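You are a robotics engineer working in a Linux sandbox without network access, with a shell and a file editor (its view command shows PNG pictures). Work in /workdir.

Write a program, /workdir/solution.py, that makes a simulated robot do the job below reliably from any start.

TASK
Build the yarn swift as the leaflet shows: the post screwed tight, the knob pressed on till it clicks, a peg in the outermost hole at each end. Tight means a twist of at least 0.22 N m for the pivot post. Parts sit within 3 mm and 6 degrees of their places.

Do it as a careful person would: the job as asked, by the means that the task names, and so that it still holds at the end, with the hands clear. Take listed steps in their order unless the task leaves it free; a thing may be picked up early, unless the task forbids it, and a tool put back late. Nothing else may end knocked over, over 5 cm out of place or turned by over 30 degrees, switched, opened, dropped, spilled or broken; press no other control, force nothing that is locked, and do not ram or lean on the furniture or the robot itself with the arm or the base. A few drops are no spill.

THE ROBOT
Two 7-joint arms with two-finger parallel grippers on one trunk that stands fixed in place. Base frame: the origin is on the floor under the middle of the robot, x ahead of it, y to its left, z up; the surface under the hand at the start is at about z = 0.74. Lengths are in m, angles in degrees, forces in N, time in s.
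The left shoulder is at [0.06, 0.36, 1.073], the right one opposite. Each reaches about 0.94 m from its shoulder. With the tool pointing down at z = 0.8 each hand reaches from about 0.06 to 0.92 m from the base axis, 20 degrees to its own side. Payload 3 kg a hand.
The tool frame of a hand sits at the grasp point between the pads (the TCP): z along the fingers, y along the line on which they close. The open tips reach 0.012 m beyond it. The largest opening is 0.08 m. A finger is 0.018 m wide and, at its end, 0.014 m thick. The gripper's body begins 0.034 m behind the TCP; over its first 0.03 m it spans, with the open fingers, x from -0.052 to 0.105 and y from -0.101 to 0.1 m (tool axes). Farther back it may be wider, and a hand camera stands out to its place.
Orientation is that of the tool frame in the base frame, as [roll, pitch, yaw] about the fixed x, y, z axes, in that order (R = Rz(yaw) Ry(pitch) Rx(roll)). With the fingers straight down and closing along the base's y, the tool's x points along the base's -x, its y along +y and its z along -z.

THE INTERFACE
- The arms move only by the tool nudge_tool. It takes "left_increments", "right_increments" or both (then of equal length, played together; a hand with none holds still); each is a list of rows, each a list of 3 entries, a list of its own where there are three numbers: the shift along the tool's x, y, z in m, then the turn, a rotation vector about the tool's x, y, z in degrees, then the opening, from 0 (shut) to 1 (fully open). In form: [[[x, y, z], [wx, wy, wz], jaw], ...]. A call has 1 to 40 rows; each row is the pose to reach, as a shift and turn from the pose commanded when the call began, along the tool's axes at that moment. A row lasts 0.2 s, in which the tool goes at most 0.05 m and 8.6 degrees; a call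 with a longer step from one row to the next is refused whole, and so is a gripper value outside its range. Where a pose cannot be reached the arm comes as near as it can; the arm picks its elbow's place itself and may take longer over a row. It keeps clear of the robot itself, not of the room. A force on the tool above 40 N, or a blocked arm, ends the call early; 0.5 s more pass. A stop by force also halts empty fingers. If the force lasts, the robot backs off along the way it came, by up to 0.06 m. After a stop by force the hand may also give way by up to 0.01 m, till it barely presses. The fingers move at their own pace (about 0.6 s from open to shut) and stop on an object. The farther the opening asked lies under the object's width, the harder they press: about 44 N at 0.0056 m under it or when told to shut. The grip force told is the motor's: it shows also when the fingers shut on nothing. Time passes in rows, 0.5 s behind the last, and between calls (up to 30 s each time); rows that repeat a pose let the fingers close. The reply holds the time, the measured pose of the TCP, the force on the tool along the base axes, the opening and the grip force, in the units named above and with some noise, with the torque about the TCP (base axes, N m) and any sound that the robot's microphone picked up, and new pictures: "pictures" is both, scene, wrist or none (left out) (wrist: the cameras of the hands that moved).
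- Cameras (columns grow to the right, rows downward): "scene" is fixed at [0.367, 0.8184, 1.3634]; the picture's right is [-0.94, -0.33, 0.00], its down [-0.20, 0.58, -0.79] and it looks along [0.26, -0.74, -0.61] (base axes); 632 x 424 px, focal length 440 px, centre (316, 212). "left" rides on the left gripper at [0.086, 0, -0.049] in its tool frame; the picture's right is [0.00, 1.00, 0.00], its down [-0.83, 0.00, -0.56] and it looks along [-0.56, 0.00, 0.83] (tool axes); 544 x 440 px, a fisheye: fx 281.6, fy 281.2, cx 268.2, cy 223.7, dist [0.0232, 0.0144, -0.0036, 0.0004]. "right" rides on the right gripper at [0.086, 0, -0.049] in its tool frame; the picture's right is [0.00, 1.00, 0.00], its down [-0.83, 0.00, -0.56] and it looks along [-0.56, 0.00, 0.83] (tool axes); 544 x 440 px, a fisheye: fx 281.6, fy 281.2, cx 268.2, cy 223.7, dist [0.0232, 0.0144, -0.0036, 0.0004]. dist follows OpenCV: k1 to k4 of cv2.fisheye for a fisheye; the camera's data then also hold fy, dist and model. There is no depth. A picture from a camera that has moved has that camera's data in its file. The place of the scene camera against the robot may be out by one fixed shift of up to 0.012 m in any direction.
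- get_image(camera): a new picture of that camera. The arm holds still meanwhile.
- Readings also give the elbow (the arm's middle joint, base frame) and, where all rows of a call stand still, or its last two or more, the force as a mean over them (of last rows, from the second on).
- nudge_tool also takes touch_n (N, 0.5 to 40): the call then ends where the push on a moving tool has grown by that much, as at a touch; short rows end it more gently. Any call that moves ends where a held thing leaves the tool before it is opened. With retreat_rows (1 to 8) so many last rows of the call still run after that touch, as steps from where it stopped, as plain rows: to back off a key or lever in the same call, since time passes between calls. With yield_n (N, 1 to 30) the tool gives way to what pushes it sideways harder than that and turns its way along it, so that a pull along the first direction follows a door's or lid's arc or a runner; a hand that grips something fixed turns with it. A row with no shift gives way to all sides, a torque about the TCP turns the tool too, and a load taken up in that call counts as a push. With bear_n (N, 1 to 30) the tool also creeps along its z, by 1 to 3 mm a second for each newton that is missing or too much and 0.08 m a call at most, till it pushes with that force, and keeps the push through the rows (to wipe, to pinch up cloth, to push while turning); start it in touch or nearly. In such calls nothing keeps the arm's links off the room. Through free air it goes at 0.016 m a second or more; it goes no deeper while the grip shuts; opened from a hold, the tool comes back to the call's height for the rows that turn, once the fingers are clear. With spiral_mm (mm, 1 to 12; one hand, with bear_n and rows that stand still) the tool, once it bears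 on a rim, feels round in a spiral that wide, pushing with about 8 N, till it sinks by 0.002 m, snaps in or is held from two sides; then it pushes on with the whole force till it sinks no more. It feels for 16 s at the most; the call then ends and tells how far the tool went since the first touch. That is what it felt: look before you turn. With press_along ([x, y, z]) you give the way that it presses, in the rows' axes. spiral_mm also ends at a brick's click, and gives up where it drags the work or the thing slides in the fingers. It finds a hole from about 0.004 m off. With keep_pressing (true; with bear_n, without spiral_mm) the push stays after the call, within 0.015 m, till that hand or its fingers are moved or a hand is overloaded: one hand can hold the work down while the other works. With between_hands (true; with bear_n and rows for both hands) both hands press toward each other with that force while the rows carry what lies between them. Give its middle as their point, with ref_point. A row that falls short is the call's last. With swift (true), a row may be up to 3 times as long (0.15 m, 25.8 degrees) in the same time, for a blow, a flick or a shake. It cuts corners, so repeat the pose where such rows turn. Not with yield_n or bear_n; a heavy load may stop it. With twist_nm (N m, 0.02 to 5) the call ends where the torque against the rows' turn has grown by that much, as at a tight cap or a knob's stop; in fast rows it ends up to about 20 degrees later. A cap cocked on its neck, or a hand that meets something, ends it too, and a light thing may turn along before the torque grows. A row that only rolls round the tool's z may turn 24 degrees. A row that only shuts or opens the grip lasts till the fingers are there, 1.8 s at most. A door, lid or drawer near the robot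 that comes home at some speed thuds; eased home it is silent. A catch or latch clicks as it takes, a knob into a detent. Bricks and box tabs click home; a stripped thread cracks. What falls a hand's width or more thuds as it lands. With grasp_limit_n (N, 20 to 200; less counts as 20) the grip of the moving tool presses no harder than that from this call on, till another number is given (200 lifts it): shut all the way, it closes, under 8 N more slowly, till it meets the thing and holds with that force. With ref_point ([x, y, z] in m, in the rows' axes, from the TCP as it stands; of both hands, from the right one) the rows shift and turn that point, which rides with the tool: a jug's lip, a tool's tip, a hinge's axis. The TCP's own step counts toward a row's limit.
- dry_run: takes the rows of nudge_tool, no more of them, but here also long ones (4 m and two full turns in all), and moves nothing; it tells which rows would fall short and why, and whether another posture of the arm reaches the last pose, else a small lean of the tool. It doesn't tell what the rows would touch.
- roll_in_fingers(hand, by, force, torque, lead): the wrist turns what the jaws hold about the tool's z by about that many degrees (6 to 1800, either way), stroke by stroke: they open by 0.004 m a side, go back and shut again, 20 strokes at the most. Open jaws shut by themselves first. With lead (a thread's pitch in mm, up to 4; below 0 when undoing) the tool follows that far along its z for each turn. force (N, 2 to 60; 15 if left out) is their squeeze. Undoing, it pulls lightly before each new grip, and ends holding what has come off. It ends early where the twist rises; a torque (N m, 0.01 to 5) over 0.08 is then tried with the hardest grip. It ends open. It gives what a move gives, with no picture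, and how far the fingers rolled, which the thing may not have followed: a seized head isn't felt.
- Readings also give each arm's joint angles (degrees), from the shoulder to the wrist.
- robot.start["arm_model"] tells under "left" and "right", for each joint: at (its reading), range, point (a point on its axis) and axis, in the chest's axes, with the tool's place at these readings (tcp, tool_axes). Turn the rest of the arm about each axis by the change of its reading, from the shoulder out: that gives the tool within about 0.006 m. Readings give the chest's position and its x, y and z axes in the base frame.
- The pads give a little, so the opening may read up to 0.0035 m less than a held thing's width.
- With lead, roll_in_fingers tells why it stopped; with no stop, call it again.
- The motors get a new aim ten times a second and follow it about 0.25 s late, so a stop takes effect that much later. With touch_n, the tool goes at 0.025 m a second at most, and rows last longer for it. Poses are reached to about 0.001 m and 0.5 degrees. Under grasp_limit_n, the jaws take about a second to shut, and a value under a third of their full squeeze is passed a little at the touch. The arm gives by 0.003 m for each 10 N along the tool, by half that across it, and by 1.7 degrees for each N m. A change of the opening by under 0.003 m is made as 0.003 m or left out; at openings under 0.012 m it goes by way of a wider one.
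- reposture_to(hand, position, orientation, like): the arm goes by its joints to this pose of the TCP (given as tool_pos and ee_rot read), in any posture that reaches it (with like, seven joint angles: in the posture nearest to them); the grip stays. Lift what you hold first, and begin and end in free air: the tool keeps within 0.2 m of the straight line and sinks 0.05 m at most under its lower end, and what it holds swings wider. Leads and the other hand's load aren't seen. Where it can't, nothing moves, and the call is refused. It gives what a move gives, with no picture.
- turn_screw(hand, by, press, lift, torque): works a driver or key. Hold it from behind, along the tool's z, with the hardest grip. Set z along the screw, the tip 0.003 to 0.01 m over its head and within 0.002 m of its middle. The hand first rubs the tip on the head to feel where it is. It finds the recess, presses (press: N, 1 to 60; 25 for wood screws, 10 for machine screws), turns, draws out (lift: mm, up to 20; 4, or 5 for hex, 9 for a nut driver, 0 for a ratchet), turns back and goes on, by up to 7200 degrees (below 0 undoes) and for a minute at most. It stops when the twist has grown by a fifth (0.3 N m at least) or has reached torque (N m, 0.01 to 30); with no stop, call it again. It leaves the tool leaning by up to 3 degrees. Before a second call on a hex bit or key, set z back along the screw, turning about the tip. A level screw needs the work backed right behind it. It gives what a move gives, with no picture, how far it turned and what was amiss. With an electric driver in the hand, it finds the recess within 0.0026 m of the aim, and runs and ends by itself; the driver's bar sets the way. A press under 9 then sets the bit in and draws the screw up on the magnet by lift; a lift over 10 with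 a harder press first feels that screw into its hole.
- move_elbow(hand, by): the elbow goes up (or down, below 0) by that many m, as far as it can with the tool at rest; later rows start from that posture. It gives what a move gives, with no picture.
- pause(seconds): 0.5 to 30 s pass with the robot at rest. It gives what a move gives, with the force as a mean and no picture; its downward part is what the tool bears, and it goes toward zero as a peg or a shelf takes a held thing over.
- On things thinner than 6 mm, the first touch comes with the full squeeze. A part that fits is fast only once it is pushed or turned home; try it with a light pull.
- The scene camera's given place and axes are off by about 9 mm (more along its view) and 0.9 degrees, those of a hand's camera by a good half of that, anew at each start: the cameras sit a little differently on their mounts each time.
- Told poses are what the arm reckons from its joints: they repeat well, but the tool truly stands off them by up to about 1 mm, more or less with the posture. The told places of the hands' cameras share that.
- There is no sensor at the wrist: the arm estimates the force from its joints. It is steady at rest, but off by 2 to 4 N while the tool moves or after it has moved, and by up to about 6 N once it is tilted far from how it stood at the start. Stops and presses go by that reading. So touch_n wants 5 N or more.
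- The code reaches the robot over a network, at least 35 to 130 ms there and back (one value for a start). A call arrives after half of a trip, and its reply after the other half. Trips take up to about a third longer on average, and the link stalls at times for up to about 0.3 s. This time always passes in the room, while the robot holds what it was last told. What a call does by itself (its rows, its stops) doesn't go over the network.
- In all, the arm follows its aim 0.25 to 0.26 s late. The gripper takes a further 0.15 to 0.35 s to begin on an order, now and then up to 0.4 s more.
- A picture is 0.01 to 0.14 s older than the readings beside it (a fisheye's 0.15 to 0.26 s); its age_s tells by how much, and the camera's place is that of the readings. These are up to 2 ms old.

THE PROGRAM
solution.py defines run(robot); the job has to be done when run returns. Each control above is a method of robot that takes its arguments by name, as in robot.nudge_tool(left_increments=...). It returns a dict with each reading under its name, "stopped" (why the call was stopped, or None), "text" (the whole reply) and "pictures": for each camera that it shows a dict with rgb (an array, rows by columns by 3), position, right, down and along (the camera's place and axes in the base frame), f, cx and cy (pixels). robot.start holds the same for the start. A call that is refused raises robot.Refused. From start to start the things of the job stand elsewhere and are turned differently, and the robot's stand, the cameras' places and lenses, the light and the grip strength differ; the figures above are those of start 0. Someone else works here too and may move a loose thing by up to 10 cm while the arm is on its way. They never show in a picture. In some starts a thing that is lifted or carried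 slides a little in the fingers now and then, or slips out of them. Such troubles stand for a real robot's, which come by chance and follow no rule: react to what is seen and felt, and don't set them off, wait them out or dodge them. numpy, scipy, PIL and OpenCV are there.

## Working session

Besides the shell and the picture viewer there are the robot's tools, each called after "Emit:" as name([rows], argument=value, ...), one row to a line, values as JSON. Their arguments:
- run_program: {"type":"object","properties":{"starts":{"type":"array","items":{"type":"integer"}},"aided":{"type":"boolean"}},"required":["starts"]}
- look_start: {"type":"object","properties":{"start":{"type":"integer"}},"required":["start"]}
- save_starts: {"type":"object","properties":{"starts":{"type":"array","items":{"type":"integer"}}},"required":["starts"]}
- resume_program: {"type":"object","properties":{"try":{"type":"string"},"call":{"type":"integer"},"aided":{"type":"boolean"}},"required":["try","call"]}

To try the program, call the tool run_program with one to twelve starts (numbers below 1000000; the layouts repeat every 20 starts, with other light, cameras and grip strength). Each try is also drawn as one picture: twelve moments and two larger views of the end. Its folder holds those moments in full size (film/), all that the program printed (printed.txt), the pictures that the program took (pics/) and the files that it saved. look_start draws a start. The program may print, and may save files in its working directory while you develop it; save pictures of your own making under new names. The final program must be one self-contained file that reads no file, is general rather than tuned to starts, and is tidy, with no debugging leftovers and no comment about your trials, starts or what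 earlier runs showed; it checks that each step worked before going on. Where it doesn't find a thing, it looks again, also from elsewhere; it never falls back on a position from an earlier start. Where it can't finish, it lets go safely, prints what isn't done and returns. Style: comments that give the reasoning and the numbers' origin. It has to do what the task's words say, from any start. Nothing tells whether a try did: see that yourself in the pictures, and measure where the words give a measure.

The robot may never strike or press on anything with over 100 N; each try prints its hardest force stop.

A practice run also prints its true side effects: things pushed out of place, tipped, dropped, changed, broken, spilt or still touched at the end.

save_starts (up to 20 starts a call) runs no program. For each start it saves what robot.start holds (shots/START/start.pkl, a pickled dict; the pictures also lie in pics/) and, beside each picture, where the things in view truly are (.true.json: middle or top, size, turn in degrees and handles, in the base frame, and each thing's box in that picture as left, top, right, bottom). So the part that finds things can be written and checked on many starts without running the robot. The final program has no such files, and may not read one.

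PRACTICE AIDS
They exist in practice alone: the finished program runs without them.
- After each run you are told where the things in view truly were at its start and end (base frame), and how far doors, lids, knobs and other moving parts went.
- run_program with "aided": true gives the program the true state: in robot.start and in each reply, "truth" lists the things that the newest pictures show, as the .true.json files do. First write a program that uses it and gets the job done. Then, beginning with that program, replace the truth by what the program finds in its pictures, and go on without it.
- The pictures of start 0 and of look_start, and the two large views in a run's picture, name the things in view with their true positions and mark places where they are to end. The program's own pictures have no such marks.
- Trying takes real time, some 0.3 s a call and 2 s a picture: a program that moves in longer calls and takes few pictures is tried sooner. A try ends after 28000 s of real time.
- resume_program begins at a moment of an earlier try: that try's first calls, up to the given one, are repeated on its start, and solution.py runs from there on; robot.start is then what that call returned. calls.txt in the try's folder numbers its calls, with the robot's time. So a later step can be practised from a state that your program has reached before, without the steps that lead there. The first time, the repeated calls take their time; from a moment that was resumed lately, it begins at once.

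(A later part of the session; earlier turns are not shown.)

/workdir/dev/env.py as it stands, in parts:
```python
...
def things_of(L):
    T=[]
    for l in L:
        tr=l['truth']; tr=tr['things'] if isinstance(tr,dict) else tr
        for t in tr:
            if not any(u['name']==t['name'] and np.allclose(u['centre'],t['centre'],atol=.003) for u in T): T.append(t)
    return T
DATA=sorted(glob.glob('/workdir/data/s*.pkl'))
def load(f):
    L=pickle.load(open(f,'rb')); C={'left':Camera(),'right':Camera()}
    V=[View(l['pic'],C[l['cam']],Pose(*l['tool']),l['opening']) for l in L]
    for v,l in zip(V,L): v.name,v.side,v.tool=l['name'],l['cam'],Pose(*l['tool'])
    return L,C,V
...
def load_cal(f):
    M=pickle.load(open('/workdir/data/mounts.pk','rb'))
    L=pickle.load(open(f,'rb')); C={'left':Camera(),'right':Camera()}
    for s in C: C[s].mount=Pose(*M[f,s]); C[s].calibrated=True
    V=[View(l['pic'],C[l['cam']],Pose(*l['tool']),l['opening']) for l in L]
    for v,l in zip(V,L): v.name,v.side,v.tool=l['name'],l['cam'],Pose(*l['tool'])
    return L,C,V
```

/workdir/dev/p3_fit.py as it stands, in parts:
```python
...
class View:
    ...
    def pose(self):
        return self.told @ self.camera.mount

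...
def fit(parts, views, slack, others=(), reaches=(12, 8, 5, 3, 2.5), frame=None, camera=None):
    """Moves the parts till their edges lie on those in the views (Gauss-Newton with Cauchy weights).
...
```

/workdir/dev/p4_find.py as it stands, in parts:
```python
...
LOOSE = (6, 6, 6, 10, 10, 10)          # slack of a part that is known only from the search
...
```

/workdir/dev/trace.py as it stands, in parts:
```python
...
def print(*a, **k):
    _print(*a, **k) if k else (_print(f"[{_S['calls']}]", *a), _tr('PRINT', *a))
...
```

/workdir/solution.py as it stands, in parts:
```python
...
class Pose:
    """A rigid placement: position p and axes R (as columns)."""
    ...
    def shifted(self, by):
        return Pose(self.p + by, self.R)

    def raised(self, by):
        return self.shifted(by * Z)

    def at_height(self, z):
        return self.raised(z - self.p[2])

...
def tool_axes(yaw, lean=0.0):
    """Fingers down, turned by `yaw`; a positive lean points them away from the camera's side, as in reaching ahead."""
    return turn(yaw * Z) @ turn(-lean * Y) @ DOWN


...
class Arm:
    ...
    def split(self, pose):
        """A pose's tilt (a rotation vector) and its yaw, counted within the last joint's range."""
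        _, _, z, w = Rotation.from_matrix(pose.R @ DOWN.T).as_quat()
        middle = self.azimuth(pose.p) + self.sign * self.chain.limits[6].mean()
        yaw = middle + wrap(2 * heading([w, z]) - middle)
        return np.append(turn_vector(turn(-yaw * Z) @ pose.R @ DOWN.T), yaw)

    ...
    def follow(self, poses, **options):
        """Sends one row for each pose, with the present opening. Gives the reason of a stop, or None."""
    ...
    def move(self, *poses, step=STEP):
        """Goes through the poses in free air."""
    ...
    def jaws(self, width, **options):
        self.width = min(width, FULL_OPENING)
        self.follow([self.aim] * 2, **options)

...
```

```bash
cd /workdir; cat dev/p4_find.py dev/trace.py dev/mk.sh dev/env.py dev/dbg.py; ls runs; ls runs/016_start25
```

```text
# ----------------------------------------------------------------------------- searching the table

TABLE_Z = 0.74
CELL, LAYER = 3 * MM, 8 * MM
TABLE_GRID = grid(np.arange(0.15, 1.2, CELL), np.arange(-0.8, 0.85, CELL), [0.0])[:, :, 0]     # all that the arms can reach
HALF_TURN, FULL_TURN = range(-90, 90, 3), range(-180, 180, 10)
LOOSE = (6, 6, 6, 10, 10, 10)          # slack of a part that is known only from the search
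STANDING = (6, 6, 1, 0.2, 0.2, 4)      # and of one that stands flat on the table


def attitudes(heights, yaws=(0,), pitch=0):
    """Ways to lie: heights of the shape's frame over the table in mm, and its axes."""
    return [Pose((TABLE_Z + height * MM) * Z, turn(yaw * Z) @ turn(pitch * Y)) for height in heights for yaw in yaws]


# How each thing is laid out, on the table or a tray; and how else it may lie once it has been moved or dropped.
LAID_OUT = {STUD_BAR: attitudes([27], HALF_TURN), LOWER_ARM: attitudes([18, 31], HALF_TURN),
            POST: attitudes([3]), COLLAR: attitudes([3]), KNOB: attitudes([3]), PEG: attitudes([7]),
            ARM_TRAY: attitudes([0], HALF_TURN), PEG_TRAY: attitudes([0], HALF_TURN)}
FALLEN = {STUD_BAR: attitudes([45], HALF_TURN), LOWER_ARM: attitudes([47, 103], HALF_TURN),
          POST: attitudes([25]) + attitudes([19], FULL_TURN, 90), COLLAR: attitudes([23, 73]) + attitudes([18], FULL_TURN[:18], 90),
          KNOB: attitudes([23, 107]) + attitudes([15], FULL_TURN[::2], 90), PEG: attitudes([87]) + attitudes([11, 22], FULL_TURN, 90)}
for table in LAID_OUT, FALLEN:
    table[CROSS_FOOT], table[UPPER_ARM] = table[STUD_BAR], table[LOWER_ARM]


class Search:
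    """Cuts the space over the table into layers. A cell belongs to a thing if every view has the thing's colour there."""

    def __init__(self, views):
        self.views, self.open, self.known = views, [view.open.copy() for view in views], []
        self.pixels, self.matches, self.layers = {}, {}, {}
        # The floor has the colour of the parts, so only the table counts: the hull of the largest grey or blue patch.
        z = TABLE_Z + LAYER / 2
        patches = cv2.erode(np.uint8(self.layer(GREY, z) + self.layer(BLUE, z) > 0.4), np.ones((9, 9)))
        outline = max(cv2.findContours(patches, cv2.RETR_EXTERNAL, cv2.CHAIN_APPROX_SIMPLE)[0], key=cv2.contourArea)
        self.table = cv2.dilate(cv2.fillConvexPoly(0 * patches, cv2.convexHull(outline), 1), np.ones((9, 9)))

    def layer(self, colour, z):
        if z not in self.pixels:
            self.pixels[z] = [view.project(TABLE_GRID + z * Z).astype(np.float32) for view in self.views]
        if colour not in self.matches:
            self.matches[colour] = [view.match(colour) for view in self.views]
        if (colour, z) not in self.layers:
            shown = sum(sample(mask, uv) for mask, uv in zip(self.open, self.pixels[z]))
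            agreed = sum(sample(mask * match, uv) for mask, match, uv in zip(self.open, self.matches[colour], self.pixels[z]))
            self.layers[colour, z] = (agreed / (shown + 0.3)) ** 3      # one view alone counts for less
        return self.layers[colour, z]

    def know(self, part):
        """Blanks a part out of the views, so that it is not taken for another."""
        self.known.append(part)
        self.layers.clear()
        skin = part.pose(part.shape.skin)
        for view, mask in zip(self.views, self.open if part.shape.colour is not BLUE else []):
            radii = 5 * MM * view.focal[0] / np.linalg.norm(skin - view.pose.p, axis=1)
            for uv, radius in zip(np.clip(view.project(skin), -999, 1999).round().astype(int).tolist(), radii):
                cv2.circle(mask, uv, int(radius), 0, -1)

    def candidates(self, shape, ways, count):
        """The best (score, pose) for those attitudes: the shape is full of its colour and a band round it is not."""
        best, which = np.zeros(self.table.shape, np.float32), np.zeros(self.table.shape, int)
        for i, attitude in enumerate(ways):
            skin = attitude(shape.skin)
            spans = [np.arange(-n, n + 1) * CELL for n in (np.abs(skin[:, :2]).max(0) / CELL + 6).astype(int)]
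            heights = TABLE_Z + (np.arange(26) + 0.5) * LAYER
            heights = heights[(heights > skin[:, 2].min()) & (heights < skin[:, 2].max())]
            total, area = 0, 0
            for z in heights[::1 + len(heights) // 6]:
                inside = binary_fill_holes(shape.holds(attitude.inverse()(grid(*spans, [z])[:, :, 0]))).astype(np.float32)
                band = cv2.dilate(inside, np.ones((9, 9))) - cv2.dilate(inside, np.ones((3, 3)))
                template = inside - band * inside.sum() / max(band.sum(), 1)
                total = total + cv2.filter2D(self.layer(shape.colour, z), -1, template, borderType=cv2.BORDER_CONSTANT)
                area += inside.sum()
            score = total / max(area, 1) * (1 if shape is LEAFLET_FOOT else self.table)
            which[score > best] = i
            best = np.maximum(best, score)
        found = []
        for _ in range(count):
            at = np.unravel_index(best.argmax(), best.shape)
            pose = ways[which[at]].shifted(TABLE_GRID[at])
            found.append((best[at], pose))
            best[shape.holds(pose.inverse()(TABLE_GRID + pose(shape.skin.mean(0)) * Z), 10 * MM)] = 0
        return [(score, pose) for score, pose in found if score > 0.08]

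    def find(self, shape):
        """The pose of the likeliest part of that shape among those not yet known, or None."""
        if not self.views[0].camera.calibrated:        # edges cannot be matched yet
            return next((pose for _, pose in self.candidates(shape, LAID_OUT[shape], 1)), None)
        for ways in LAID_OUT[shape], FALLEN.get(shape, []):
            best = 0.15, None       # score times support: look-alikes stay under 0.13, real parts mostly pass 0.3
            for score, pose in self.candidates(shape, ways, 3) if ways else []:
                part = Part(shape, pose)
                if score > best[0] and settle(part, self.views, self.known) and score * part.support > best[0]:
                    best = score * part.support, part.pose
            if best[1]:
                return best[1]
        return None

    def tell_apart(self, a, b):
        """Two bars of one size differ only at the notch: gives each the place where that fits better."""
        straight, crossed = ([Part(a.shape, first.pose), Part(b.shape, second.pose)] for first, second in ((a, b), (b, a)))
        for part in straight + crossed:
            settle(part, self.views, [other for other in self.known if other not in (a, b)])
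        a.pose, b.pose = (part.pose for part in max(straight, crossed, key=lambda pair: pair[0].detail + pair[1].detail))


def roll_of(pose):
    return np.degrees(np.arctan2(pose.R[2, 1], pose.R[2, 2]))


def settle(part, views, others):
    """Fits a loose thing whose pose is known only roughly. Tells whether it was seen."""
    moves, pose = [Pose()], part.pose
    if part.shape in BARS:      # a bar may lean on a tray's rim along its whole length
        moves = [Pose().turned(turn((roll - roll_of(pose)) * pose.R[:, 0]), pose(-10 * MM * Z)) for roll in (0, 22, -22)]
    return best_fit([part], moves, views, STANDING if part.shape.colour is BLUE else LOOSE, others, reaches=(12, 10, 8, 5, 3, 2.5))


# ---- dev tracing (not part of the final program)
import pickle, time, traceback, inspect as _insp
np.set_printoptions(precision=1, suppress=True, linewidth=200)
_tf = open('trace.txt', 'w'); _S = dict(t=0, calls=0, views=[], fits=[], truth=None)
_NAMES = {id(v): k for k, v in list(globals().items()) if isinstance(v, Shape)}
def _tr(*a): print(f"[{_S['calls']} t{_S['t']:.0f} c{time.process_time():.0f}]", *a, file=_tf, flush=True)
def _ps(p): return f"{p.p*1000} y{heading(p.R[:,0]):.1f} up{np.degrees(p.R[:2,2])}" if p else 'None'
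_print = print
def print(*a, **k):
    _print(*a, **k) if k else (_print(f"[{_S['calls']}]", *a), _tr('PRINT', *a))
class _Robot:
    def __init__(s, r): s.r = r; s.start = r.start; s.Refused = r.Refused
    def __getattr__(s, n):
        def call(**k):
            rep = getattr(s.r, n)(**k); _S['calls'] += 1; _S['t'] = rep.get('t') or _S['t']
            if n == 'get_image': _S['truth'] = rep.get('truth'); _S['pic'] = rep['pictures'][k['camera']]
            else:
                extra = [l for l in rep['text'].split('\n') if not l.startswith(('left_', 'right_', 'chest', 't:', 'left joints', 'right joints'))]
                if extra or rep['stopped']: _tr(n, extra, rep['stopped'])
            return rep
        return call
_view = Arm.view
def view(self):
    v = _view(self); v.id = len(_S['views']); p = dict(_S['pic']); p['rgb'] = cv2.imencode('.jpg', p['rgb'], [1, 97, cv2.IMWRITE_JPEG_SAMPLING_FACTOR, cv2.IMWRITE_JPEG_SAMPLING_FACTOR_444])[1]
    _S['views'].append(dict(cam=self.side, pic=p, truth=_S['truth'], tool=(self.pose.p, self.pose.R), opening=self.opening, call=_S['calls']))
    return v
Arm.view = view
_best_fit, _fit = best_fit, fit
def _log(parts, views, res):
    who = [f.function for f in _insp.stack()[2:5]]
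    if 'find' in who or 'tell_apart' in who or who[0] == 'best_fit': return
    _S['fits'].append(dict(who=who, views=[v.id for v in views], parts=[(_NAMES[id(p.shape)], p.pose.p, p.pose.R) for p in parts]))
    _tr(f"fit#{len(_S['fits'])-1}", '<'.join(who[:2]), [v.id for v in views][-3:], res if isinstance(res, bool) else round(res, 2), _NAMES[id(parts[0].shape)], _ps(parts[0].pose), ' '.join(f'{p.support:.2f}' for p in parts))
def best_fit(parts, moves, views, *a, **k):
    r = _best_fit(parts, moves, views, *a, **k); _log(parts, views, r); return r
def fit(parts, views, *a, **k):
    r = _fit(parts, views, *a, **k); _log(parts, views, r); return r
def _after(cls, name, say):
    f = getattr(cls, name)
    def g(self, *a, **k):
        r = f(self, *a, **k); _tr(name, say(self, r, *a)); return r
    setattr(cls, name, g)
_after(Bench, 'choose_grip', lambda s, r, part, *a: f"{part.name} cost {r[0]:.1f} " + (f"{r[1].side} {_ps(r[2].pose)} firm {r[2].firm}" if r[1] else ''))
_after(Bench, 'take', lambda s, r, arm, part, tool, *a: f"{part.name} at {_ps(tool)} opening {arm.opening*1000:.1f} grip {_ps(arm.grip)} j {arm.joints}")
_after(Bench, 'reach_down', lambda s, r, arm, tool: f"err {(arm.pose.p-tool.p)*1000}")
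_after(Bench, 'check_grip', lambda s, r, arm, *a: f"opening {arm.opening*1000:.1f} grip {_ps(arm.grip)}")
_after(Bench, 'sink', lambda s, r, arm, tool: f"short {r*1000:.1f} lag {arm.lag*1000:.1f} err {(arm.pose.p-tool.p)[:2]*1000} {_ps(arm.pose)} j {arm.joints} {arm.sounds}")
_after(Builder, 'post_rise', lambda s, r, *a: f"{r*1000:.2f}")
_after(Builder, 'sits', lambda s, r, part, seat, *a: f"{part.name} {r} goal {_ps(s.place(part.shape, seat))}")
_after(Builder, 'identify', lambda s, r, *a: ''.join(f"\n     {_NAMES[id(t.shape)]} {_ps(t.pose)}" for t in s.things))
_after(Builder, 'calibrate', lambda s, r, *a: [(a.camera.mount.p*1000, turn_vector(a.camera.mount.R)) for a in s.arms])
_init = Builder.__init__
def _new(self, robot): _init(self, robot); _S['b'] = self
Builder.__init__ = _new
_run = run
def run(robot):
    try: _run(_Robot(robot))
    except Exception: _tr(traceback.format_exc()); raise
    finally:
        b = _S['b']
        pickle.dump(dict(views=_S['views'], fits=_S['fits'], cams={a.side: (a.camera.mount.p, a.camera.mount.R, a.camera.tint) for a in b.arms}), open('log.pkl', 'wb'))
#!/bin/sh
# mk.sh [final]
cd /workdir && cat dev/p[0-9]_*.py > solution.py
[ "$1" = final ] || cat dev/trace.py >> solution.py
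python -c "import runpy;runpy.run_path('solution.py')" && rm -f trace.txt && wc -l solution.py
import glob,os,time
for f in sorted(glob.glob('/workdir/dev/p[0-9]_*.py'))+['/workdir/dev/dbg.py']:
    exec(compile(open(f).read(),f,'exec'))
def things_of(L):
    T=[]
    for l in L:
        tr=l['truth']; tr=tr['things'] if isinstance(tr,dict) else tr
        for t in tr:
            if not any(u['name']==t['name'] and np.allclose(u['centre'],t['centre'],atol=.003) for u in T): T.append(t)
    return T
DATA=sorted(glob.glob('/workdir/data/s*.pkl'))
def load(f):
    L=pickle.load(open(f,'rb')); C={'left':Camera(),'right':Camera()}
    V=[View(l['pic'],C[l['cam']],Pose(*l['tool']),l['opening']) for l in L]
    for v,l in zip(V,L): v.name,v.side,v.tool=l['name'],l['cam'],Pose(*l['tool'])
    return L,C,V
def tray_part(t):
    c=[*t['centre'][:2],.74]
    return Part(ARM_TRAY,flat(c,t['yaw']+90)) if 'arm tray' in t['name'] else Part(PEG_TRAY,flat(c,t['yaw']+90))
def load_cal(f):
    M=pickle.load(open('/workdir/data/mounts.pk','rb'))
    L=pickle.load(open(f,'rb')); C={'left':Camera(),'right':Camera()}
    for s in C: C[s].mount=Pose(*M[f,s]); C[s].calibrated=True
    V=[View(l['pic'],C[l['cam']],Pose(*l['tool']),l['opening']) for l in L]
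    for v,l in zip(V,L): v.name,v.side,v.tool=l['name'],l['cam'],Pose(*l['tool'])
    return L,C,V
import pickle,sys,numpy as np,cv2
sys.path.insert(0,'/workdir/dev')
from mont import mont
np.set_printoptions(precision=4,suppress=True,linewidth=160)
def overlay(view, parts, scale=2, box=None, found=True, gamma=0.8):
    im=(255*(np.clip(view.rgb,0,255)/255.)**gamma).astype(np.uint8)
    if box is None: x0,y0,x1,y1=0,0,im.shape[1],im.shape[0]
    else: x0,y0,x1,y1=box
    im=cv2.copyMakeBorder(im,200,200,200,200,cv2.BORDER_CONSTANT)[y0+200:y1+200,x0+200:x1+200]
    im=cv2.resize(im,None,fx=scale,fy=scale,interpolation=cv2.INTER_CUBIC)
    for p in parts:
        e=visible_edges(p,view,parts)
        if not len(e[0]): continue
        uv=view.project(p.pose(e[0]))
        for q,k in zip(uv,e[3]):
            cv2.circle(im,tuple((((q-[x0,y0]+.5)*scale-.5)*16).astype(int).tolist()),20,[(0,255,0),(255,255,0),(255,0,255),(0,255,255)][k],-1,cv2.LINE_AA,4)
    return np.ascontiguousarray(np.rot90(im,2))
def around(view,P,s):
    u=view.project(np.array(P)).astype(int); return (u[0]-s,u[1]-s,u[0]+s,u[1]+s)
def pstr(pose):
    return f"{pose.p*1000} yaw {heading(pose.R[:,0]):.2f} up {np.degrees(pose.R[:2,2])}"
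def truth_part(t):
    n=t['name']; c=np.array(t['centre'],float)
    if n=='studded foot bar': return Part(STUD_BAR, flat([c[0],c[1],t['foot_top_z'][0]+0.023],t['yaw']))
    if n=='cross foot': return Part(CROSS_FOOT, flat(c+[0,0,0.0115],t['yaw']))
    if n=='notched arm': return Part(LOWER_ARM if t['tilt']<90 else UPPER_ARM, flat(c+[0,0,0.009],t['yaw']))
    s={'bearing collar':COLLAR,'pivot post':POST,'axle knob':KNOB,'yarn peg':PEG}.get(n)
    if s: return Part(s, flat([c[0],c[1],t['foot_top_z'][0]]))
002_start1
003_start2
004_start2
005_start5
006_start5
007_start5
008_start5
009_start5
010_start5
011_start5
012_start20
012_start21
012_start22
012_start23
013_start20
014_start21
014_start23
014_start24
014_start27
014_start28
014_start29
014_start30
014_start31
014_start36
014_start37
014_start38
014_start39
015_start5
016_start25
calls.txt
film
film.png
log.pkl
pics
printed.txt
solution.py
trace.txt
```

```bash
cd /workdir; sed -n '244,284p' runs/016_start25/calls.txt | cut -c1-250; python - <<'E'
import pickle,numpy as np
L=pickle.load(open('runs/016_start25/log.pkl','rb'))
for i in (4,5,55,56,57,58,59):
    v=L['views'][i]; tr=v['truth']; tr=tr['things'] if isinstance(tr,dict) else tr
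    print(i,v['call'],np.round(v['tool'][0]*1000,1))
    for t in tr:
        if i<10 or t['name'] in('axle knob','pivot post'): print('   ',{k:t[k] for k in t if k not in('box','boxes','handles')})
E
```

```text
244 610.7 s get_image
245 612.9 s nudge_tool
246 613.9 s nudge_tool
247 614.9 s nudge_tool
248 615.9 s nudge_tool
249 616.9 s nudge_tool
250 617.9 s nudge_tool
251 619.0 s nudge_tool
252 620.0 s nudge_tool
253 621.0 s nudge_tool
254 622.0 s nudge_tool
255 623.0 s nudge_tool
256 624.0 s nudge_tool
257 626.4 s nudge_tool
258 628.3 s nudge_tool
259 628.4 s get_image
260 630.5 s nudge_tool
261 631.6 s nudge_tool
262 632.6 s nudge_tool
263 633.6 s nudge_tool
264 634.6 s nudge_tool
265 635.6 s nudge_tool
266 636.6 s nudge_tool
267 637.6 s nudge_tool
268 639.8 s nudge_tool
269 641.6 s nudge_tool
270 641.7 s get_image
271 644.9 s nudge_tool
272 645.9 s nudge_tool
273 646.9 s nudge_tool
274 648.0 s nudge_tool
275 649.0 s nudge_tool
276 650.0 s nudge_tool
277 651.0 s nudge_tool
278 652.0 s nudge_tool
279 653.0 s nudge_tool
280 654.0 s nudge_tool
281 655.0 s nudge_tool
282 656.0 s nudge_tool
283 656.9 s nudge_tool
284 658.2 s nudge_tool
4 14 [ 450.  -220.  1059.8]
    {'name': 'studded foot bar', 'centre': [0.568, -0.068, 0.758], 'size': [0.242, 0.036, 0.037], 'yaw': -110.0, 'tilt': 0, 'foot_top_z': [0.74, 0.777]}
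    {'name': 'cross foot', 'centre': [0.527, 0.163, 0.751], 'size': [0.242, 0.036, 0.023], 'yaw': -20.0, 'tilt': 0, 'foot_top_z': [0.74, 0.763]}
    {'name': 'bearing collar', 'centre': [0.429, -0.306, 0.751], 'size': [0.032, 0.032, 0.012], 'yaw': -105.0, 'tilt': 0, 'foot_top_z': [0.745, 0.757]}
    {'name': 'notched arm', 'centre': [0.709, 0.375, 0.762], 'size': [0.36, 0.03, 0.018], 'yaw': -17.0, 'tilt': 0, 'foot_top_z': [0.753, 0.771]}
    {'name': 'notched arm', 'centre': [0.689, 0.31, 0.762], 'size': [0.36, 0.03, 0.018], 'yaw': -17.0, 'tilt': 180, 'foot_top_z': [0.753, 0.771]}
    {'name': 'yarn peg', 'centre': [0.576, -0.338, 0.803], 'size': [0.018, 0.018, 0.112], 'yaw': -105.0, 'tilt': 0, 'foot_top_z': [0.747, 0.859]}
    {'name': 'yarn peg', 'centre': [0.564, -0.382, 0.803], 'size': [0.018, 0.018, 0.112], 'yaw': -105.0, 'tilt': 0, 'foot_top_z': [0.747, 0.859]}
    {'name': 'yarn peg', 'centre': [0.552, -0.425, 0.803], 'size': [0.018, 0.018, 0.112], 'yaw': -105.0, 'tilt': 0, 'foot_top_z': [0.747, 0.859]}
    {'name': 'yarn peg', 'centre': [0.541, -0.469, 0.803], 'size': [0.018, 0.018, 0.112], 'yaw': -105.0, 'tilt': 0, 'foot_top_z': [0.747, 0.859]}
    {'name': 'pivot post', 'centre': [0.46, -0.439, 0.792], 'size': [0.034, 0.034, 0.094], 'yaw': -105.0, 'tilt': 0, 'foot_top_z': [0.745, 0.839]}
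    {'name': 'axle knob', 'centre': [0.413, -0.364, 0.76], 'size': [0.028, 0.028, 0.031], 'yaw': -105.0, 'tilt': 0, 'foot_top_z': [0.745, 0.776]}
    {'name': 'blue peg tray', 'centre': [0.481, -0.383, 0.751], 'size': [0.23, 0.25, 0.023], 'yaw': -105.0, 'tilt': 0, 'foot_top_z': [0.74, 0.763]}
    {'name': 'blue arm tray', 'centre': [0.687, 0.306, 0.746], 'size': [0.23, 0.38, 0.013], 'yaw': -107.0, 'tilt': 0, 'foot_top_z': [0.74, 0.753]}
5 16 [ 719.7  -59.8 1059.9]
    {'name': 'studded foot bar', 'centre': [0.568, -0.068, 0.758], 'size': [0.242, 0.036, 0.037], 'yaw': -110.0, 'tilt': 0, 'foot_top_z': [0.74, 0.777]}
    {'name': 'cross foot', 'centre': [0.527, 0.163, 0.751], 'size': [0.242, 0.036, 0.023], 'yaw': -20.0, 'tilt': 0, 'foot_top_z': [0.74, 0.763]}
    {'name': 'bearing collar', 'centre': [0.429, -0.306, 0.751], 'size': [0.032, 0.032, 0.012], 'yaw': -105.0, 'tilt': 0, 'foot_top_z': [0.745, 0.757]}
    {'name': 'notched arm', 'centre': [0.709, 0.375, 0.762], 'size': [0.36, 0.03, 0.018], 'yaw': -17.0, 'tilt': 0, 'foot_top_z': [0.753, 0.771]}
    {'name': 'notched arm', 'centre': [0.689, 0.31, 0.762], 'size': [0.36, 0.03, 0.018], 'yaw': -17.0, 'tilt': 180, 'foot_top_z': [0.753, 0.771]}
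    {'name': 'yarn peg', 'centre': [0.576, -0.338, 0.803], 'size': [0.018, 0.018, 0.112], 'yaw': -105.0, 'tilt': 0, 'foot_top_z': [0.747, 0.859]}
    {'name': 'yarn peg', 'centre': [0.564, -0.382, 0.803], 'size': [0.018, 0.018, 0.112], 'yaw': -105.0, 'tilt': 0, 'foot_top_z': [0.747, 0.859]}
    {'name': 'yarn peg', 'centre': [0.552, -0.425, 0.803], 'size': [0.018, 0.018, 0.112], 'yaw': -105.0, 'tilt': 0, 'foot_top_z': [0.747, 0.859]}
    {'name': 'yarn peg', 'centre': [0.541, -0.469, 0.803], 'size': [0.018, 0.018, 0.112], 'yaw': -105.0, 'tilt': 0, 'foot_top_z': [0.747, 0.859]}
    {'name': 'pivot post', 'centre': [0.46, -0.439, 0.792], 'size': [0.034, 0.034, 0.094], 'yaw': -105.0, 'tilt': 0, 'foot_top_z': [0.745, 0.839]}
    {'name': 'axle knob', 'centre': [0.413, -0.364, 0.76], 'size': [0.028, 0.028, 0.031], 'yaw': -105.0, 'tilt': 0, 'foot_top_z': [0.745, 0.776]}
    {'name': 'yarn swift leaflet', 'centre': [0.903, -0.118, 0.873], 'size': [0.42, 0.193, 0.265], 'yaw': -105.0, 'tilt': 0, 'foot_top_z': [0.74, 1.005]}
    {'name': 'blue arm tray', 'centre': [0.687, 0.306, 0.746], 'size': [0.23, 0.38, 0.013], 'yaw': -107.0, 'tilt': 0, 'foot_top_z': [0.74, 0.753]}
55 238 [ 412.3 -365.1  828.4]
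    {'name': 'pivot post', 'centre': [0.566, -0.067, 0.81], 'size': [0.034, 0.034, 0.094], 'yaw': 134.0, 'tilt': 0, 'foot_top_z': [0.763, 0.857]}
    {'name': 'axle knob', 'centre': [0.413, -0.364, 0.76], 'size': [0.028, 0.028, 0.031], 'yaw': -105.0, 'tilt': 0, 'foot_top_z': [0.745, 0.776]}
56 244 [566.1 -68.3 902.2]
    {'name': 'pivot post', 'centre': [0.566, -0.067, 0.81], 'size': [0.034, 0.034, 0.094], 'yaw': 134.0, 'tilt': 0, 'foot_top_z': [0.763, 0.857]}
    {'name': 'axle knob', 'centre': [0.567, -0.068, 0.895], 'size': [0.028, 0.028, 0.031], 'yaw': -99.0, 'tilt': 0, 'foot_top_z': [0.879, 0.911]}
57 259 [567.8 -68.1 901.9]
    {'name': 'pivot post', 'centre': [0.567, -0.068, 0.81], 'size': [0.034, 0.034, 0.094], 'yaw': 134.0, 'tilt': 0, 'foot_top_z': [0.763, 0.857]}
    {'name': 'axle knob', 'centre': [0.568, -0.068, 0.895], 'size': [0.028, 0.028, 0.031], 'yaw': -99.0, 'tilt': 6, 'foot_top_z': [0.877, 0.912]}
58 270 [569.1 -68.7 902.1]
    {'name': 'pivot post', 'centre': [0.565, -0.069, 0.81], 'size': [0.034, 0.034, 0.094], 'yaw': 134.0, 'tilt': 0, 'foot_top_z': [0.763, 0.857]}
    {'name': 'axle knob', 'centre': [0.569, -0.068, 0.896], 'size': [0.028, 0.028, 0.031], 'yaw': -98.0, 'tilt': 21, 'foot_top_z': [0.876, 0.916]}
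59 286 [563.3 -68.4 926.2]
    {'name': 'pivot post', 'centre': [0.565, -0.069, 0.81], 'size': [0.034, 0.034, 0.094], 'yaw': 134.0, 'tilt': 0, 'foot_top_z': [0.763, 0.857]}
    {'name': 'axle knob', 'centre': [0.565, -0.069, 0.86], 'size': [0.028, 0.028, 0.031], 'yaw': -113.0, 'tilt': 0, 'foot_top_z': [0.844, 0.875]}
```

```bash
cd /workdir; cat > dev/e9.py <<'E'

def run(robot):
    np.set_printoptions(precision=1, suppress=True)
    a = Arm(robot, 'right'); a.width = 0
    def tr():
        t = robot.get_image(camera='right')['truth']; t = t['things'] if isinstance(t, dict) else t
        print([(x['name'], x['centre'], x['tilt'], x['foot_top_z']) for x in t if x['name'] in ('axle knob', 'pivot post')])
    old = a.note
    def note(r):
        print(np.array(r['right_tool_pos'])*1000, r['right_ft_force'], r['right_opening'], [l for l in r['text'].split('\n') if l.startswith('heard')], r['stopped']); return old(r)
    a.note = note
    tool = Pose([.5674, -.0679, .8865], tool_axes(2))
    a.move(tool)
    for z in np.arange(.8835, .853, -.002):
        if a.follow([tool.at_height(z)]*2): break
        print('   aim', z*1000, 'lag', a.lag*1000)
        if a.sounds: break
    tr()
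E
cat dev/p[1-5]_*.py dev/e9.py > solution.py
```

```text
(no output)
```

Emit:
resume_program(try="016_start25", call=244, aided=true)

```text
start 25: the program ran to its end; ended at 628 s after 18 calls; force stops 0; side effects: ys knob is still touched; picture: runs/017_start25/film.png
truly, at the start (base frame, m): studded foot bar middle [0.568, -0.068, 0.758], turned -110.0 degrees; cross foot middle [0.527, 0.163, 0.751], turned -20.0 degrees; bearing collar middle [0.429, -0.306, 0.751], turned -105.0 degrees; notched arm middle [0.709, 0.375, 0.762], turned -17.0 degrees; notched arm middle [0.689, 0.31, 0.762], turned -17.0 degrees; yarn peg middle [0.576, -0.338, 0.803], turned -105.0 degrees; yarn peg middle [0.564, -0.382, 0.803], turned -105.0 degrees; yarn peg middle [0.552, -0.425, 0.803], turned -105.0 degrees; yarn peg middle [0.541, -0.469, 0.803], turned -105.0 degrees; pivot post middle [0.46, -0.439, 0.792], turned -105.0 degrees; axle knob middle [0.413, -0.364, 0.76], turned -105.0 degrees; blue peg tray middle [0.481, -0.383, 0.751], turned -105.0 degrees; yarn swift leaflet middle [0.903, -0.118, 0.873], turned -105.0 degrees
truly, at the end (base frame, m): studded foot bar middle [0.566, -0.067, 0.759], turned 137.0 degrees; cross foot middle [0.566, -0.067, 0.752], turned -132.0 degrees; bearing collar middle [0.566, -0.067, 0.819], turned -105.0 degrees; notched arm middle [0.566, -0.067, 0.834], turned 47.0 degrees; notched arm middle [0.566, -0.067, 0.834], turned -43.0 degrees; yarn peg middle [0.576, -0.338, 0.803], turned -105.0 degrees; yarn peg middle [0.564, -0.382, 0.803], turned -105.0 degrees; yarn peg middle [0.552, -0.425, 0.803], turned -105.0 degrees; yarn peg middle [0.541, -0.469, 0.803], turned -105.0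 degrees; pivot post middle [0.566, -0.067, 0.81], turned 134.0 degrees; axle knob middle [0.568, -0.067, 0.862], turned -98.0 degrees; yarn swift leaflet middle [0.903, -0.118, 0.873], turned -105.0 degrees; blue peg tray middle [0.481, -0.383, 0.751], turned -105.0 degrees; blue arm tray middle [0.687, 0.306, 0.746], turned -107.0 degrees
[567.3 -67.9 886.9] [1.1, -0.3, -1.1] 0.0262 [] None
[567.3 -68.1 884.2] [0.4, -0.5, -0.9] 0.0262 [] None
   aim 883.5 lag 0.7000000000000339
[567.5 -68.2 882. ] [0.4, 0.1, -0.3] 0.0262 [] None
   aim 881.5 lag 0.500000000000056
[567.5 -68.2 879.9] [-0.1, -0.3, 0.1] 0.0262 [] None
   aim 879.5 lag 0.40000000000006697
[567.3 -68.1 878.5] [-0.3, -0.3, 1.8] 0.0262 [] None
   aim 877.5 lag 1.0000000000000009
[567.3 -68.  878.4] [-1.4, -0.9, 5.0] 0.0262 [] None
   aim 875.5 lag 2.9000000000000137
[567.4 -67.9 878.3] [-2.4, -1.9, 9.4] 0.0262 [] None
   aim 873.5 lag 4.8000000000000265
[567.6 -67.9 871.9] [-0.2, 0.6, 0.7] 0.0262 [] None
   aim 871.4999999999999 lag 0.40000000000006697
[567.2 -67.6 870.3] [-1.0, 0.4, 1.3] 0.0262 [] None
   aim 869.4999999999999 lag 0.8000000000000229
[567.3 -67.5 870.1] [-1.7, -0.1, 5.2] 0.0262 [] None
   aim 867.4999999999999 lag 2.6000000000000467
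[567.3 -67.5 870.1] [-3.3, -1.5, 9.8] 0.0262 [] None
   aim 865.4999999999999 lag 4.6000000000000485
[567.3 -67.5 870. ] [-4.8, -2.4, 14.2] 0.0262 [] None
   aim 863.4999999999999 lag 6.500000000000061
[567.3 -67.4 870. ] [-6.5, -3.7, 18.7] 0.0262 [] None
   aim 861.4999999999999 lag 8.500000000000064
[567.4 -67.4 869.9] [-7.1, -4.1, 20.6] 0.0262 [] None
   aim 859.4999999999999 lag 10.400000000000077
[567.4 -67.3 869.9] [-8.6, -5.1, 25.0] 0.0262 [] None
   aim 857.4999999999999 lag 12.400000000000077
[567.6 -67.3 869.3] [-7.6, -4.2, 28.6] 0.0262 [] None
   aim 855.4999999999999 lag 13.800000000000034
[568.  -67.4 868.1] [-8.3, -4.8, 30.4] 0.0262 [] None
   aim 853.4999999999999 lag 14.600000000000058
[('pivot post', [0.566, -0.067, 0.81], 0, [0.763, 0.857]), ('axle knob', [0.568, -0.067, 0.862], 8, [0.845, 0.88])]
```

```bash
cd /workdir; sed -i 's/Pose(\[.5674, -.0679, .8865\]/Pose([.5654, -.0673, .8865]/' dev/e9.py; cat dev/p[1-5]_*.py dev/e9.py > solution.py
```

```text
(no output)
```

Emit:
resume_program(try="016_start25", call=244, aided=true)

```text
start 25: the program ran to its end; ended at 627 s after 17 calls; force stops 0; side effects: ys knob is still touched; picture: runs/018_start25/film.png
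truly, at the start (base frame, m): studded foot bar middle [0.568, -0.068, 0.758], turned -110.0 degrees; cross foot middle [0.527, 0.163, 0.751], turned -20.0 degrees; bearing collar middle [0.429, -0.306, 0.751], turned -105.0 degrees; notched arm middle [0.709, 0.375, 0.762], turned -17.0 degrees; notched arm middle [0.689, 0.31, 0.762], turned -17.0 degrees; yarn peg middle [0.576, -0.338, 0.803], turned -105.0 degrees; yarn peg middle [0.564, -0.382, 0.803], turned -105.0 degrees; yarn peg middle [0.552, -0.425, 0.803], turned -105.0 degrees; yarn peg middle [0.541, -0.469, 0.803], turned -105.0 degrees; pivot post middle [0.46, -0.439, 0.792], turned -105.0 degrees; axle knob middle [0.413, -0.364, 0.76], turned -105.0 degrees; blue peg tray middle [0.481, -0.383, 0.751], turned -105.0 degrees; yarn swift leaflet middle [0.903, -0.118, 0.873], turned -105.0 degrees
truly, at the end (base frame, m): studded foot bar middle [0.566, -0.067, 0.759], turned 137.0 degrees; cross foot middle [0.566, -0.067, 0.752], turned -132.0 degrees; bearing collar middle [0.566, -0.067, 0.819], turned -105.0 degrees; notched arm middle [0.566, -0.067, 0.834], turned 47.0 degrees; notched arm middle [0.566, -0.067, 0.834], turned -43.0 degrees; yarn peg middle [0.576, -0.338, 0.803], turned -105.0 degrees; yarn peg middle [0.564, -0.382, 0.803], turned -105.0 degrees; yarn peg middle [0.552, -0.425, 0.803], turned -105.0 degrees; yarn peg middle [0.541, -0.469, 0.803], turned -105.0 degrees; pivot post middle [0.566, -0.067, 0.81], turned 134.0 degrees; axle knob middle [0.567, -0.067, 0.86], turned -99.0 degrees; yarn swift leaflet middle [0.903, -0.118, 0.873], turned -105.0 degrees; blue peg tray middle [0.481, -0.383, 0.751], turned -105.0 degrees; blue arm tray middle [0.687,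 0.306, 0.746], turned -107.0 degrees
[565.5 -67.5 887.5] [1.4, -0.1, -0.8] 0.0262 [] None
[565.6 -67.5 883.9] [0.4, -0.6, -0.7] 0.0262 [] None
   aim 883.5 lag 0.40000000000006697
[565.6 -67.2 881.9] [0.4, -0.3, -0.3] 0.0262 [] None
   aim 881.5 lag 0.40000000000006697
[565.6 -67.4 879.8] [-0.2, -1.0, -0.3] 0.0262 [] None
   aim 879.5 lag 0.300000000000078
[565.5 -67.3 878. ] [0.0, -1.4, 0.1] 0.0262 [] None
   aim 877.5 lag 0.500000000000056
[565.7 -67.6 875.4] [-0.5, -1.0, 0.4] 0.0262 [] None
   aim 875.5 lag -0.09999999999998899
[565.5 -67.6 873.8] [0.1, -0.6, 0.4] 0.0262 [] None
   aim 873.5 lag 0.300000000000078
[565.5 -67.6 871.4] [0.3, 0.3, 0.8] 0.0262 [] None
   aim 871.4999999999999 lag -0.09999999999998899
[565.5 -67.4 870.1] [0.0, 0.4, 0.8] 0.0262 [] None
   aim 869.4999999999999 lag 0.6000000000000449
[565.4 -67.5 868.2] [-0.1, 0.6, 1.7] 0.0262 [] None
   aim 867.4999999999999 lag 0.7000000000000339
[565.5 -67.4 868.2] [-1.1, -0.3, 5.4] 0.0262 [] None
   aim 865.4999999999999 lag 2.7000000000000357
[565.6 -67.3 868.1] [-2.8, -1.2, 9.5] 0.0262 [] None
   aim 863.4999999999999 lag 4.6000000000000485
[565.6 -67.2 868.1] [-4.3, -2.5, 14.1] 0.0262 [] None
   aim 861.4999999999999 lag 6.60000000000005
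[565.6 -67.2 868. ] [-5.7, -3.4, 18.3] 0.0262 [] None
   aim 859.4999999999999 lag 8.500000000000064
[565.9 -67.1 867.8] [-6.5, -4.1, 22.2] 0.0262 [] None
   aim 857.4999999999999 lag 10.300000000000086
[565.8 -67.  867. ] [-8.7, -5.3, 25.3] 0.0262 ['heard: snap'] None
   aim 855.4999999999999 lag 11.500000000000066
[('pivot post', [0.566, -0.067, 0.81], 0, [0.763, 0.857]), ('axle knob', [0.567, -0.067, 0.86], 2, [0.844, 0.876])]
```

```bash
cd /workdir; python - <<'E'
s=open('dev/e9.py').read()
s=s[:s.index("    tool = Pose(")]+'''    tool = Pose([.5668, -.0679, .8865], tool_axes(2))
    a.move(tool)
    for z in np.arange(.8825, .866, -.004):
        if a.follow([tool.at_height(z)]*2): break
        print('   aim', z*1000, 'lag', a.lag*1000)
    a.follow([a.aim.raised(a.lag)]); a.jaws(.04); tr()
    a.move(tool.at_height(.90)); a.jaws(0)
    tool = tool.shifted([.001, .002, 0])
    for z in np.arange(.892, .868, -.003):
        if a.follow([tool.at_height(z)]*2): break
        print('   aim', z*1000, 'lag', a.lag*1000)
    a.move(tool.at_height(.90))
    tr()
'''
open('dev/e9.py','w').write(s)
E
cat dev/p[1-5]_*.py dev/e9.py > solution.py
```

```text
(no output)
```

Emit:
resume_program(try="016_start25", call=244, aided=true)

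```text
start 25: the program ran to its end; ended at 632 s after 22 calls; force stops 1, the hardest at 43 N; side effects: none; picture: runs/019_start25/film.png
truly, at the start (base frame, m): studded foot bar middle [0.568, -0.068, 0.758], turned -110.0 degrees; cross foot middle [0.527, 0.163, 0.751], turned -20.0 degrees; bearing collar middle [0.429, -0.306, 0.751], turned -105.0 degrees; notched arm middle [0.709, 0.375, 0.762], turned -17.0 degrees; notched arm middle [0.689, 0.31, 0.762], turned -17.0 degrees; yarn peg middle [0.576, -0.338, 0.803], turned -105.0 degrees; yarn peg middle [0.564, -0.382, 0.803], turned -105.0 degrees; yarn peg middle [0.552, -0.425, 0.803], turned -105.0 degrees; yarn peg middle [0.541, -0.469, 0.803], turned -105.0 degrees; pivot post middle [0.46, -0.439, 0.792], turned -105.0 degrees; axle knob middle [0.413, -0.364, 0.76], turned -105.0 degrees; blue peg tray middle [0.481, -0.383, 0.751], turned -105.0 degrees; yarn swift leaflet middle [0.903, -0.118, 0.873], turned -105.0 degrees
truly, at the end (base frame, m): studded foot bar middle [0.566, -0.067, 0.758], turned 137.0 degrees; cross foot middle [0.566, -0.067, 0.752], turned -132.0 degrees; bearing collar middle [0.566, -0.067, 0.819], turned -105.0 degrees; notched arm middle [0.566, -0.068, 0.834], turned 47.0 degrees; notched arm middle [0.566, -0.068, 0.834], turned -43.0 degrees; yarn peg middle [0.576, -0.338, 0.803], turned -105.0 degrees; yarn peg middle [0.564, -0.382, 0.803], turned -105.0 degrees; yarn peg middle [0.552, -0.425, 0.803], turned -105.0 degrees; yarn peg middle [0.541, -0.469, 0.803], turned -105.0 degrees; pivot post middle [0.566, -0.067, 0.81], turned 134.0 degrees; axle knob middle [0.566, -0.067, 0.86], turned -103.0 degrees; yarn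 swift leaflet middle [0.903, -0.118, 0.873], turned -105.0 degrees; blue peg tray middle [0.481, -0.383, 0.751], turned -105.0 degrees; blue arm tray middle [0.687, 0.306, 0.746], turned -107.0 degrees
[567.2 -68.  887.1] [1.1, 0.1, -1.0] 0.0262 [] None
[567.3 -67.9 882.5] [0.0, -0.5, -0.8] 0.0262 [] None
   aim 882.5 lag 0.0
[567.4 -67.7 879.2] [0.1, 0.0, -0.3] 0.0262 [] None
   aim 878.5 lag 0.7000000000000339
[566.5 -67.9 874.3] [-0.5, 1.1, -1.2] 0.0262 [] None
   aim 874.5 lag -0.19999999999997797
[566.3 -67.8 871.3] [-0.5, -0.4, -0.5] 0.0262 [] None
   aim 870.4999999999999 lag 0.8000000000000229
[566.3 -67.7 868.4] [-1.8, -0.6, 3.8] 0.0262 [] None
   aim 866.4999999999999 lag 1.9000000000000128
[566.4 -68.  868.6] [-2.3, 1.2, 0.6] 0.0262 [] None
[566.3 -68.  868.6] [-0.2, -0.2, -0.2] 0.0401 [] None
[('pivot post', [0.566, -0.067, 0.81], 0, [0.763, 0.857]), ('axle knob', [0.566, -0.067, 0.861], 0, [0.845, 0.876])]
[566.2 -67.8 900.3] [0.4, 1.2, 0.2] 0.0401 [] None
[566.1 -67.8 900.4] [0.2, 1.0, 0.4] 0.0 [] None
[567.9 -66.  892. ] [1.0, 1.2, 1.2] 0.0 [] None
   aim 892.0 lag 0.0
[568.1 -66.  889.2] [0.9, 1.6, 1.2] 0.0 [] None
   aim 889.0 lag 0.19999999999997797
[568.3 -65.8 888.5] [0.3, 1.0, 6.8] 0.0 [] None
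   aim 886.0 lag 2.4999999999999467
[568.7 -65.7 888.5] [-0.2, 0.6, 11.1] 0.0 [] None
   aim 883.0 lag 5.499999999999949
[568.8 -65.6 888.4] [-1.6, -0.2, 17.1] 0.0 [] None
   aim 880.0 lag 8.399999999999963
[568.7 -65.6 887.3] [-3.8, -1.8, 22.0] 0.0 ['heard: snap'] None
   aim 877.0 lag 10.299999999999976
[568.7 -65.6 887.3] [-5.5, -2.9, 27.9] 0.0 [] None
   aim 874.0 lag 13.29999999999998
[568.8 -65.6 887.3] [-7.1, -4.0, 34.3] 0.0 [] None
   aim 871.0 lag 16.299999999999983
[569.8 -65.3 887.3] [-0.1, 0.7, 6.9] 0.0 [] stopped in row 2 (right hand): the force on the tool passed its limit at 43 N (the readings are from after the stop); the commanded pose is now the measured one
[567.9 -66.  899.1] [1.3, 0.8, 0.1] 0.0 [] None
[('pivot post', [0.566, -0.067, 0.81], 0, [0.763, 0.857]), ('axle knob', [0.566, -0.067, 0.86], 0, [0.844, 0.875])]
```

```bash
cd /workdir
cat > dev/t12.py <<'E'
exec(open('/workdir/dev/env.py').read())
np.set_printoptions(precision=1)
for f in DATA:
    L,C,V=load_cal(f); T=things_of(L)
    for side in C:
        parts=[p for p in map(truth_part,T) if p]; p0=[p.pose.p.copy() for p in parts]
        fit(parts,[v for v in V if v.side==side],LOOSE,reaches=(8,5,4,3,2.5),camera=C[side])
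        d=np.array([p.pose.p-q for p,q in zip(parts,p0) if p.support>.75])*1000
        print(f[-7:-4],side,len(d),'median',np.median(d,0),'z',d[:,2])
E
python dev/t12.py
```

```text
s20 left 10 median [ 0.  -0.8 -0.7] z [-1.  -1.1  0.4 -1.  -0.3 -3.4 -0.9  1.4  0.2 -0.4]
s20 right 11 median [ 0.4  0.1 -1.5] z [-1.1 -1.3 -1.6 -5.9 -1.5 -1.5 -1.5 -1.6 -1.9 -1.5 -1.9]
s21 left 11 median [ 0.3 -0.6 -0.7] z [-0.8 -0.5 -0.4 -2.  -0.6 -1.4  2.9 -1.2 -0.7 -0.9 -0.5]
s21 right 11 median [ 0.8 -0.4 -2.3] z [-2.5 -2.5 -2.3  0.1 -2.7 -2.4 -2.3 -2.1 -1.8 -1.9 -2.8]
s23 left 8 median [ 0.5 -0.6 -0.3] z [-0.7 -0.1 -0.4 -0.5 -0.4  1.4  0.8  0.4]
s23 right 11 median [ 1.  -1.1  0. ] z [-0.6  0.4 -0.3  0.2  0.2  0.  -0.1 -0.1  0.1  0.5 -0.4]
s24 left 11 median [-0.4 -1.2  1.4] z [ 1.4  2.6  1.4  2.9  2.  -1.5 -0.2  0.  -0.1  0.8  1.4]
s24 right 11 median [-0.5  0.3 -0.8] z [-0.8 -0.2 -0.5  1.4  0.5 -1.2 -1.3 -1.3 -1.1 -0.6 -0.8]
s27 left 11 median [ 0.5 -0.7 -1.2] z [-0.8 -2.2 -0.4 -1.9 -1.3 -4.5 -0.7 -0.5 -1.  -1.2 -1.4]
s27 right 11 median [ 0.4 -0.4  0.1] z [ 0.1 -1.6  0.1 -1.4  0.6  0.2 -0.1  0.1  0.1  0.4 -0.3]
s28 left 11 median [-1.1 -0.4 -0.2] z [ 1.2  2.   0.5  1.1  2.  -2.7 -0.6 -0.2 -0.3 -0.5 -1.2]
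s28 right 11 median [0.7 0.1 0.3] z [ 0.2  0.7  0.2 -2.4  0.9  0.3  0.2  0.5  0.5  0.8 -0.1]
s29 left 7 median [-0.   0.8  0.8] z [ 0.2  0.8  1.1  0.3 -0.1  1.1  2.1]
s29 right 11 median [-0.3  0.4 -0.3] z [-0.7 -0.2  0.2  2.3 -0.5 -0.3 -0.4 -0.4 -0.3  0.4  0.1]
s30 left 11 median [-0.1 -0.6 -1.1] z [-1.3 -0.7 -0.5 -0.2 -0.2 -6.7 -1.1 -1.1 -0.  -1.5 -2.3]
s30 right 11 median [0.9 0.  1.8] z [1.8 2.4 1.4 3.1 3.  1.7 1.8 1.6 1.3 1.8 1.2]
s31 left 10 median [ 0.5  0.7 -1. ] z [-0.9 -0.6 -0.6 -0.2 -0.1 -5.4 -5.5 -5.5 -1.  -1.6]
s31 right 11 median [0.6 0.1 0.2] z [ 0.3  0.7  0.2  1.   0.5 -0.   0.1 -0.2 -0.4  0.3 -0.1]
s36 left 7 median [ 0.4 -0.8 -1.6] z [-2.1 -1.6 -1.7 -1.  -0.6 -1.8 -1. ]
s36 right 11 median [-0.5  0.6  0.3] z [-0.2 -0.1  0.3  0.7  0.7  0.3  0.5  0.3  0.2  0.6  0.1]
s37 left 8 median [ 0.5 -0.4  0.8] z [0.5 0.2 1.5 0.1 0.9 0.7 1.7 1.4]
s37 right 11 median [ 0.6 -0.8 -1.2] z [-1.2 -1.6 -1.1 -1.7 -1.1 -1.2 -1.4 -1.3 -1.2 -0.4 -1.3]
s38 left 9 median [0.3 0.7 1.6] z [1.6 1.3 1.2 2.3 2.3 1.7 1.4 1.3 1.7]
s38 right 10 median [-0.   0.6  1.3] z [ 1.4 -2.   1.5  2.6  1.4  1.   1.1  1.2  1.6  1.1]
s39 left 9 median [-0.4 -0.8  0.5] z [ 0.1  1.2  0.3  0.5  0.8 -3.4  1.  -0.2  0.8]
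s39 right 11 median [-0.2 -0.5  0.2] z [ 0.   0.5  0.5 -5.2  0.5  0.2  0.2 -0.   0.   0.6  0.1]
```

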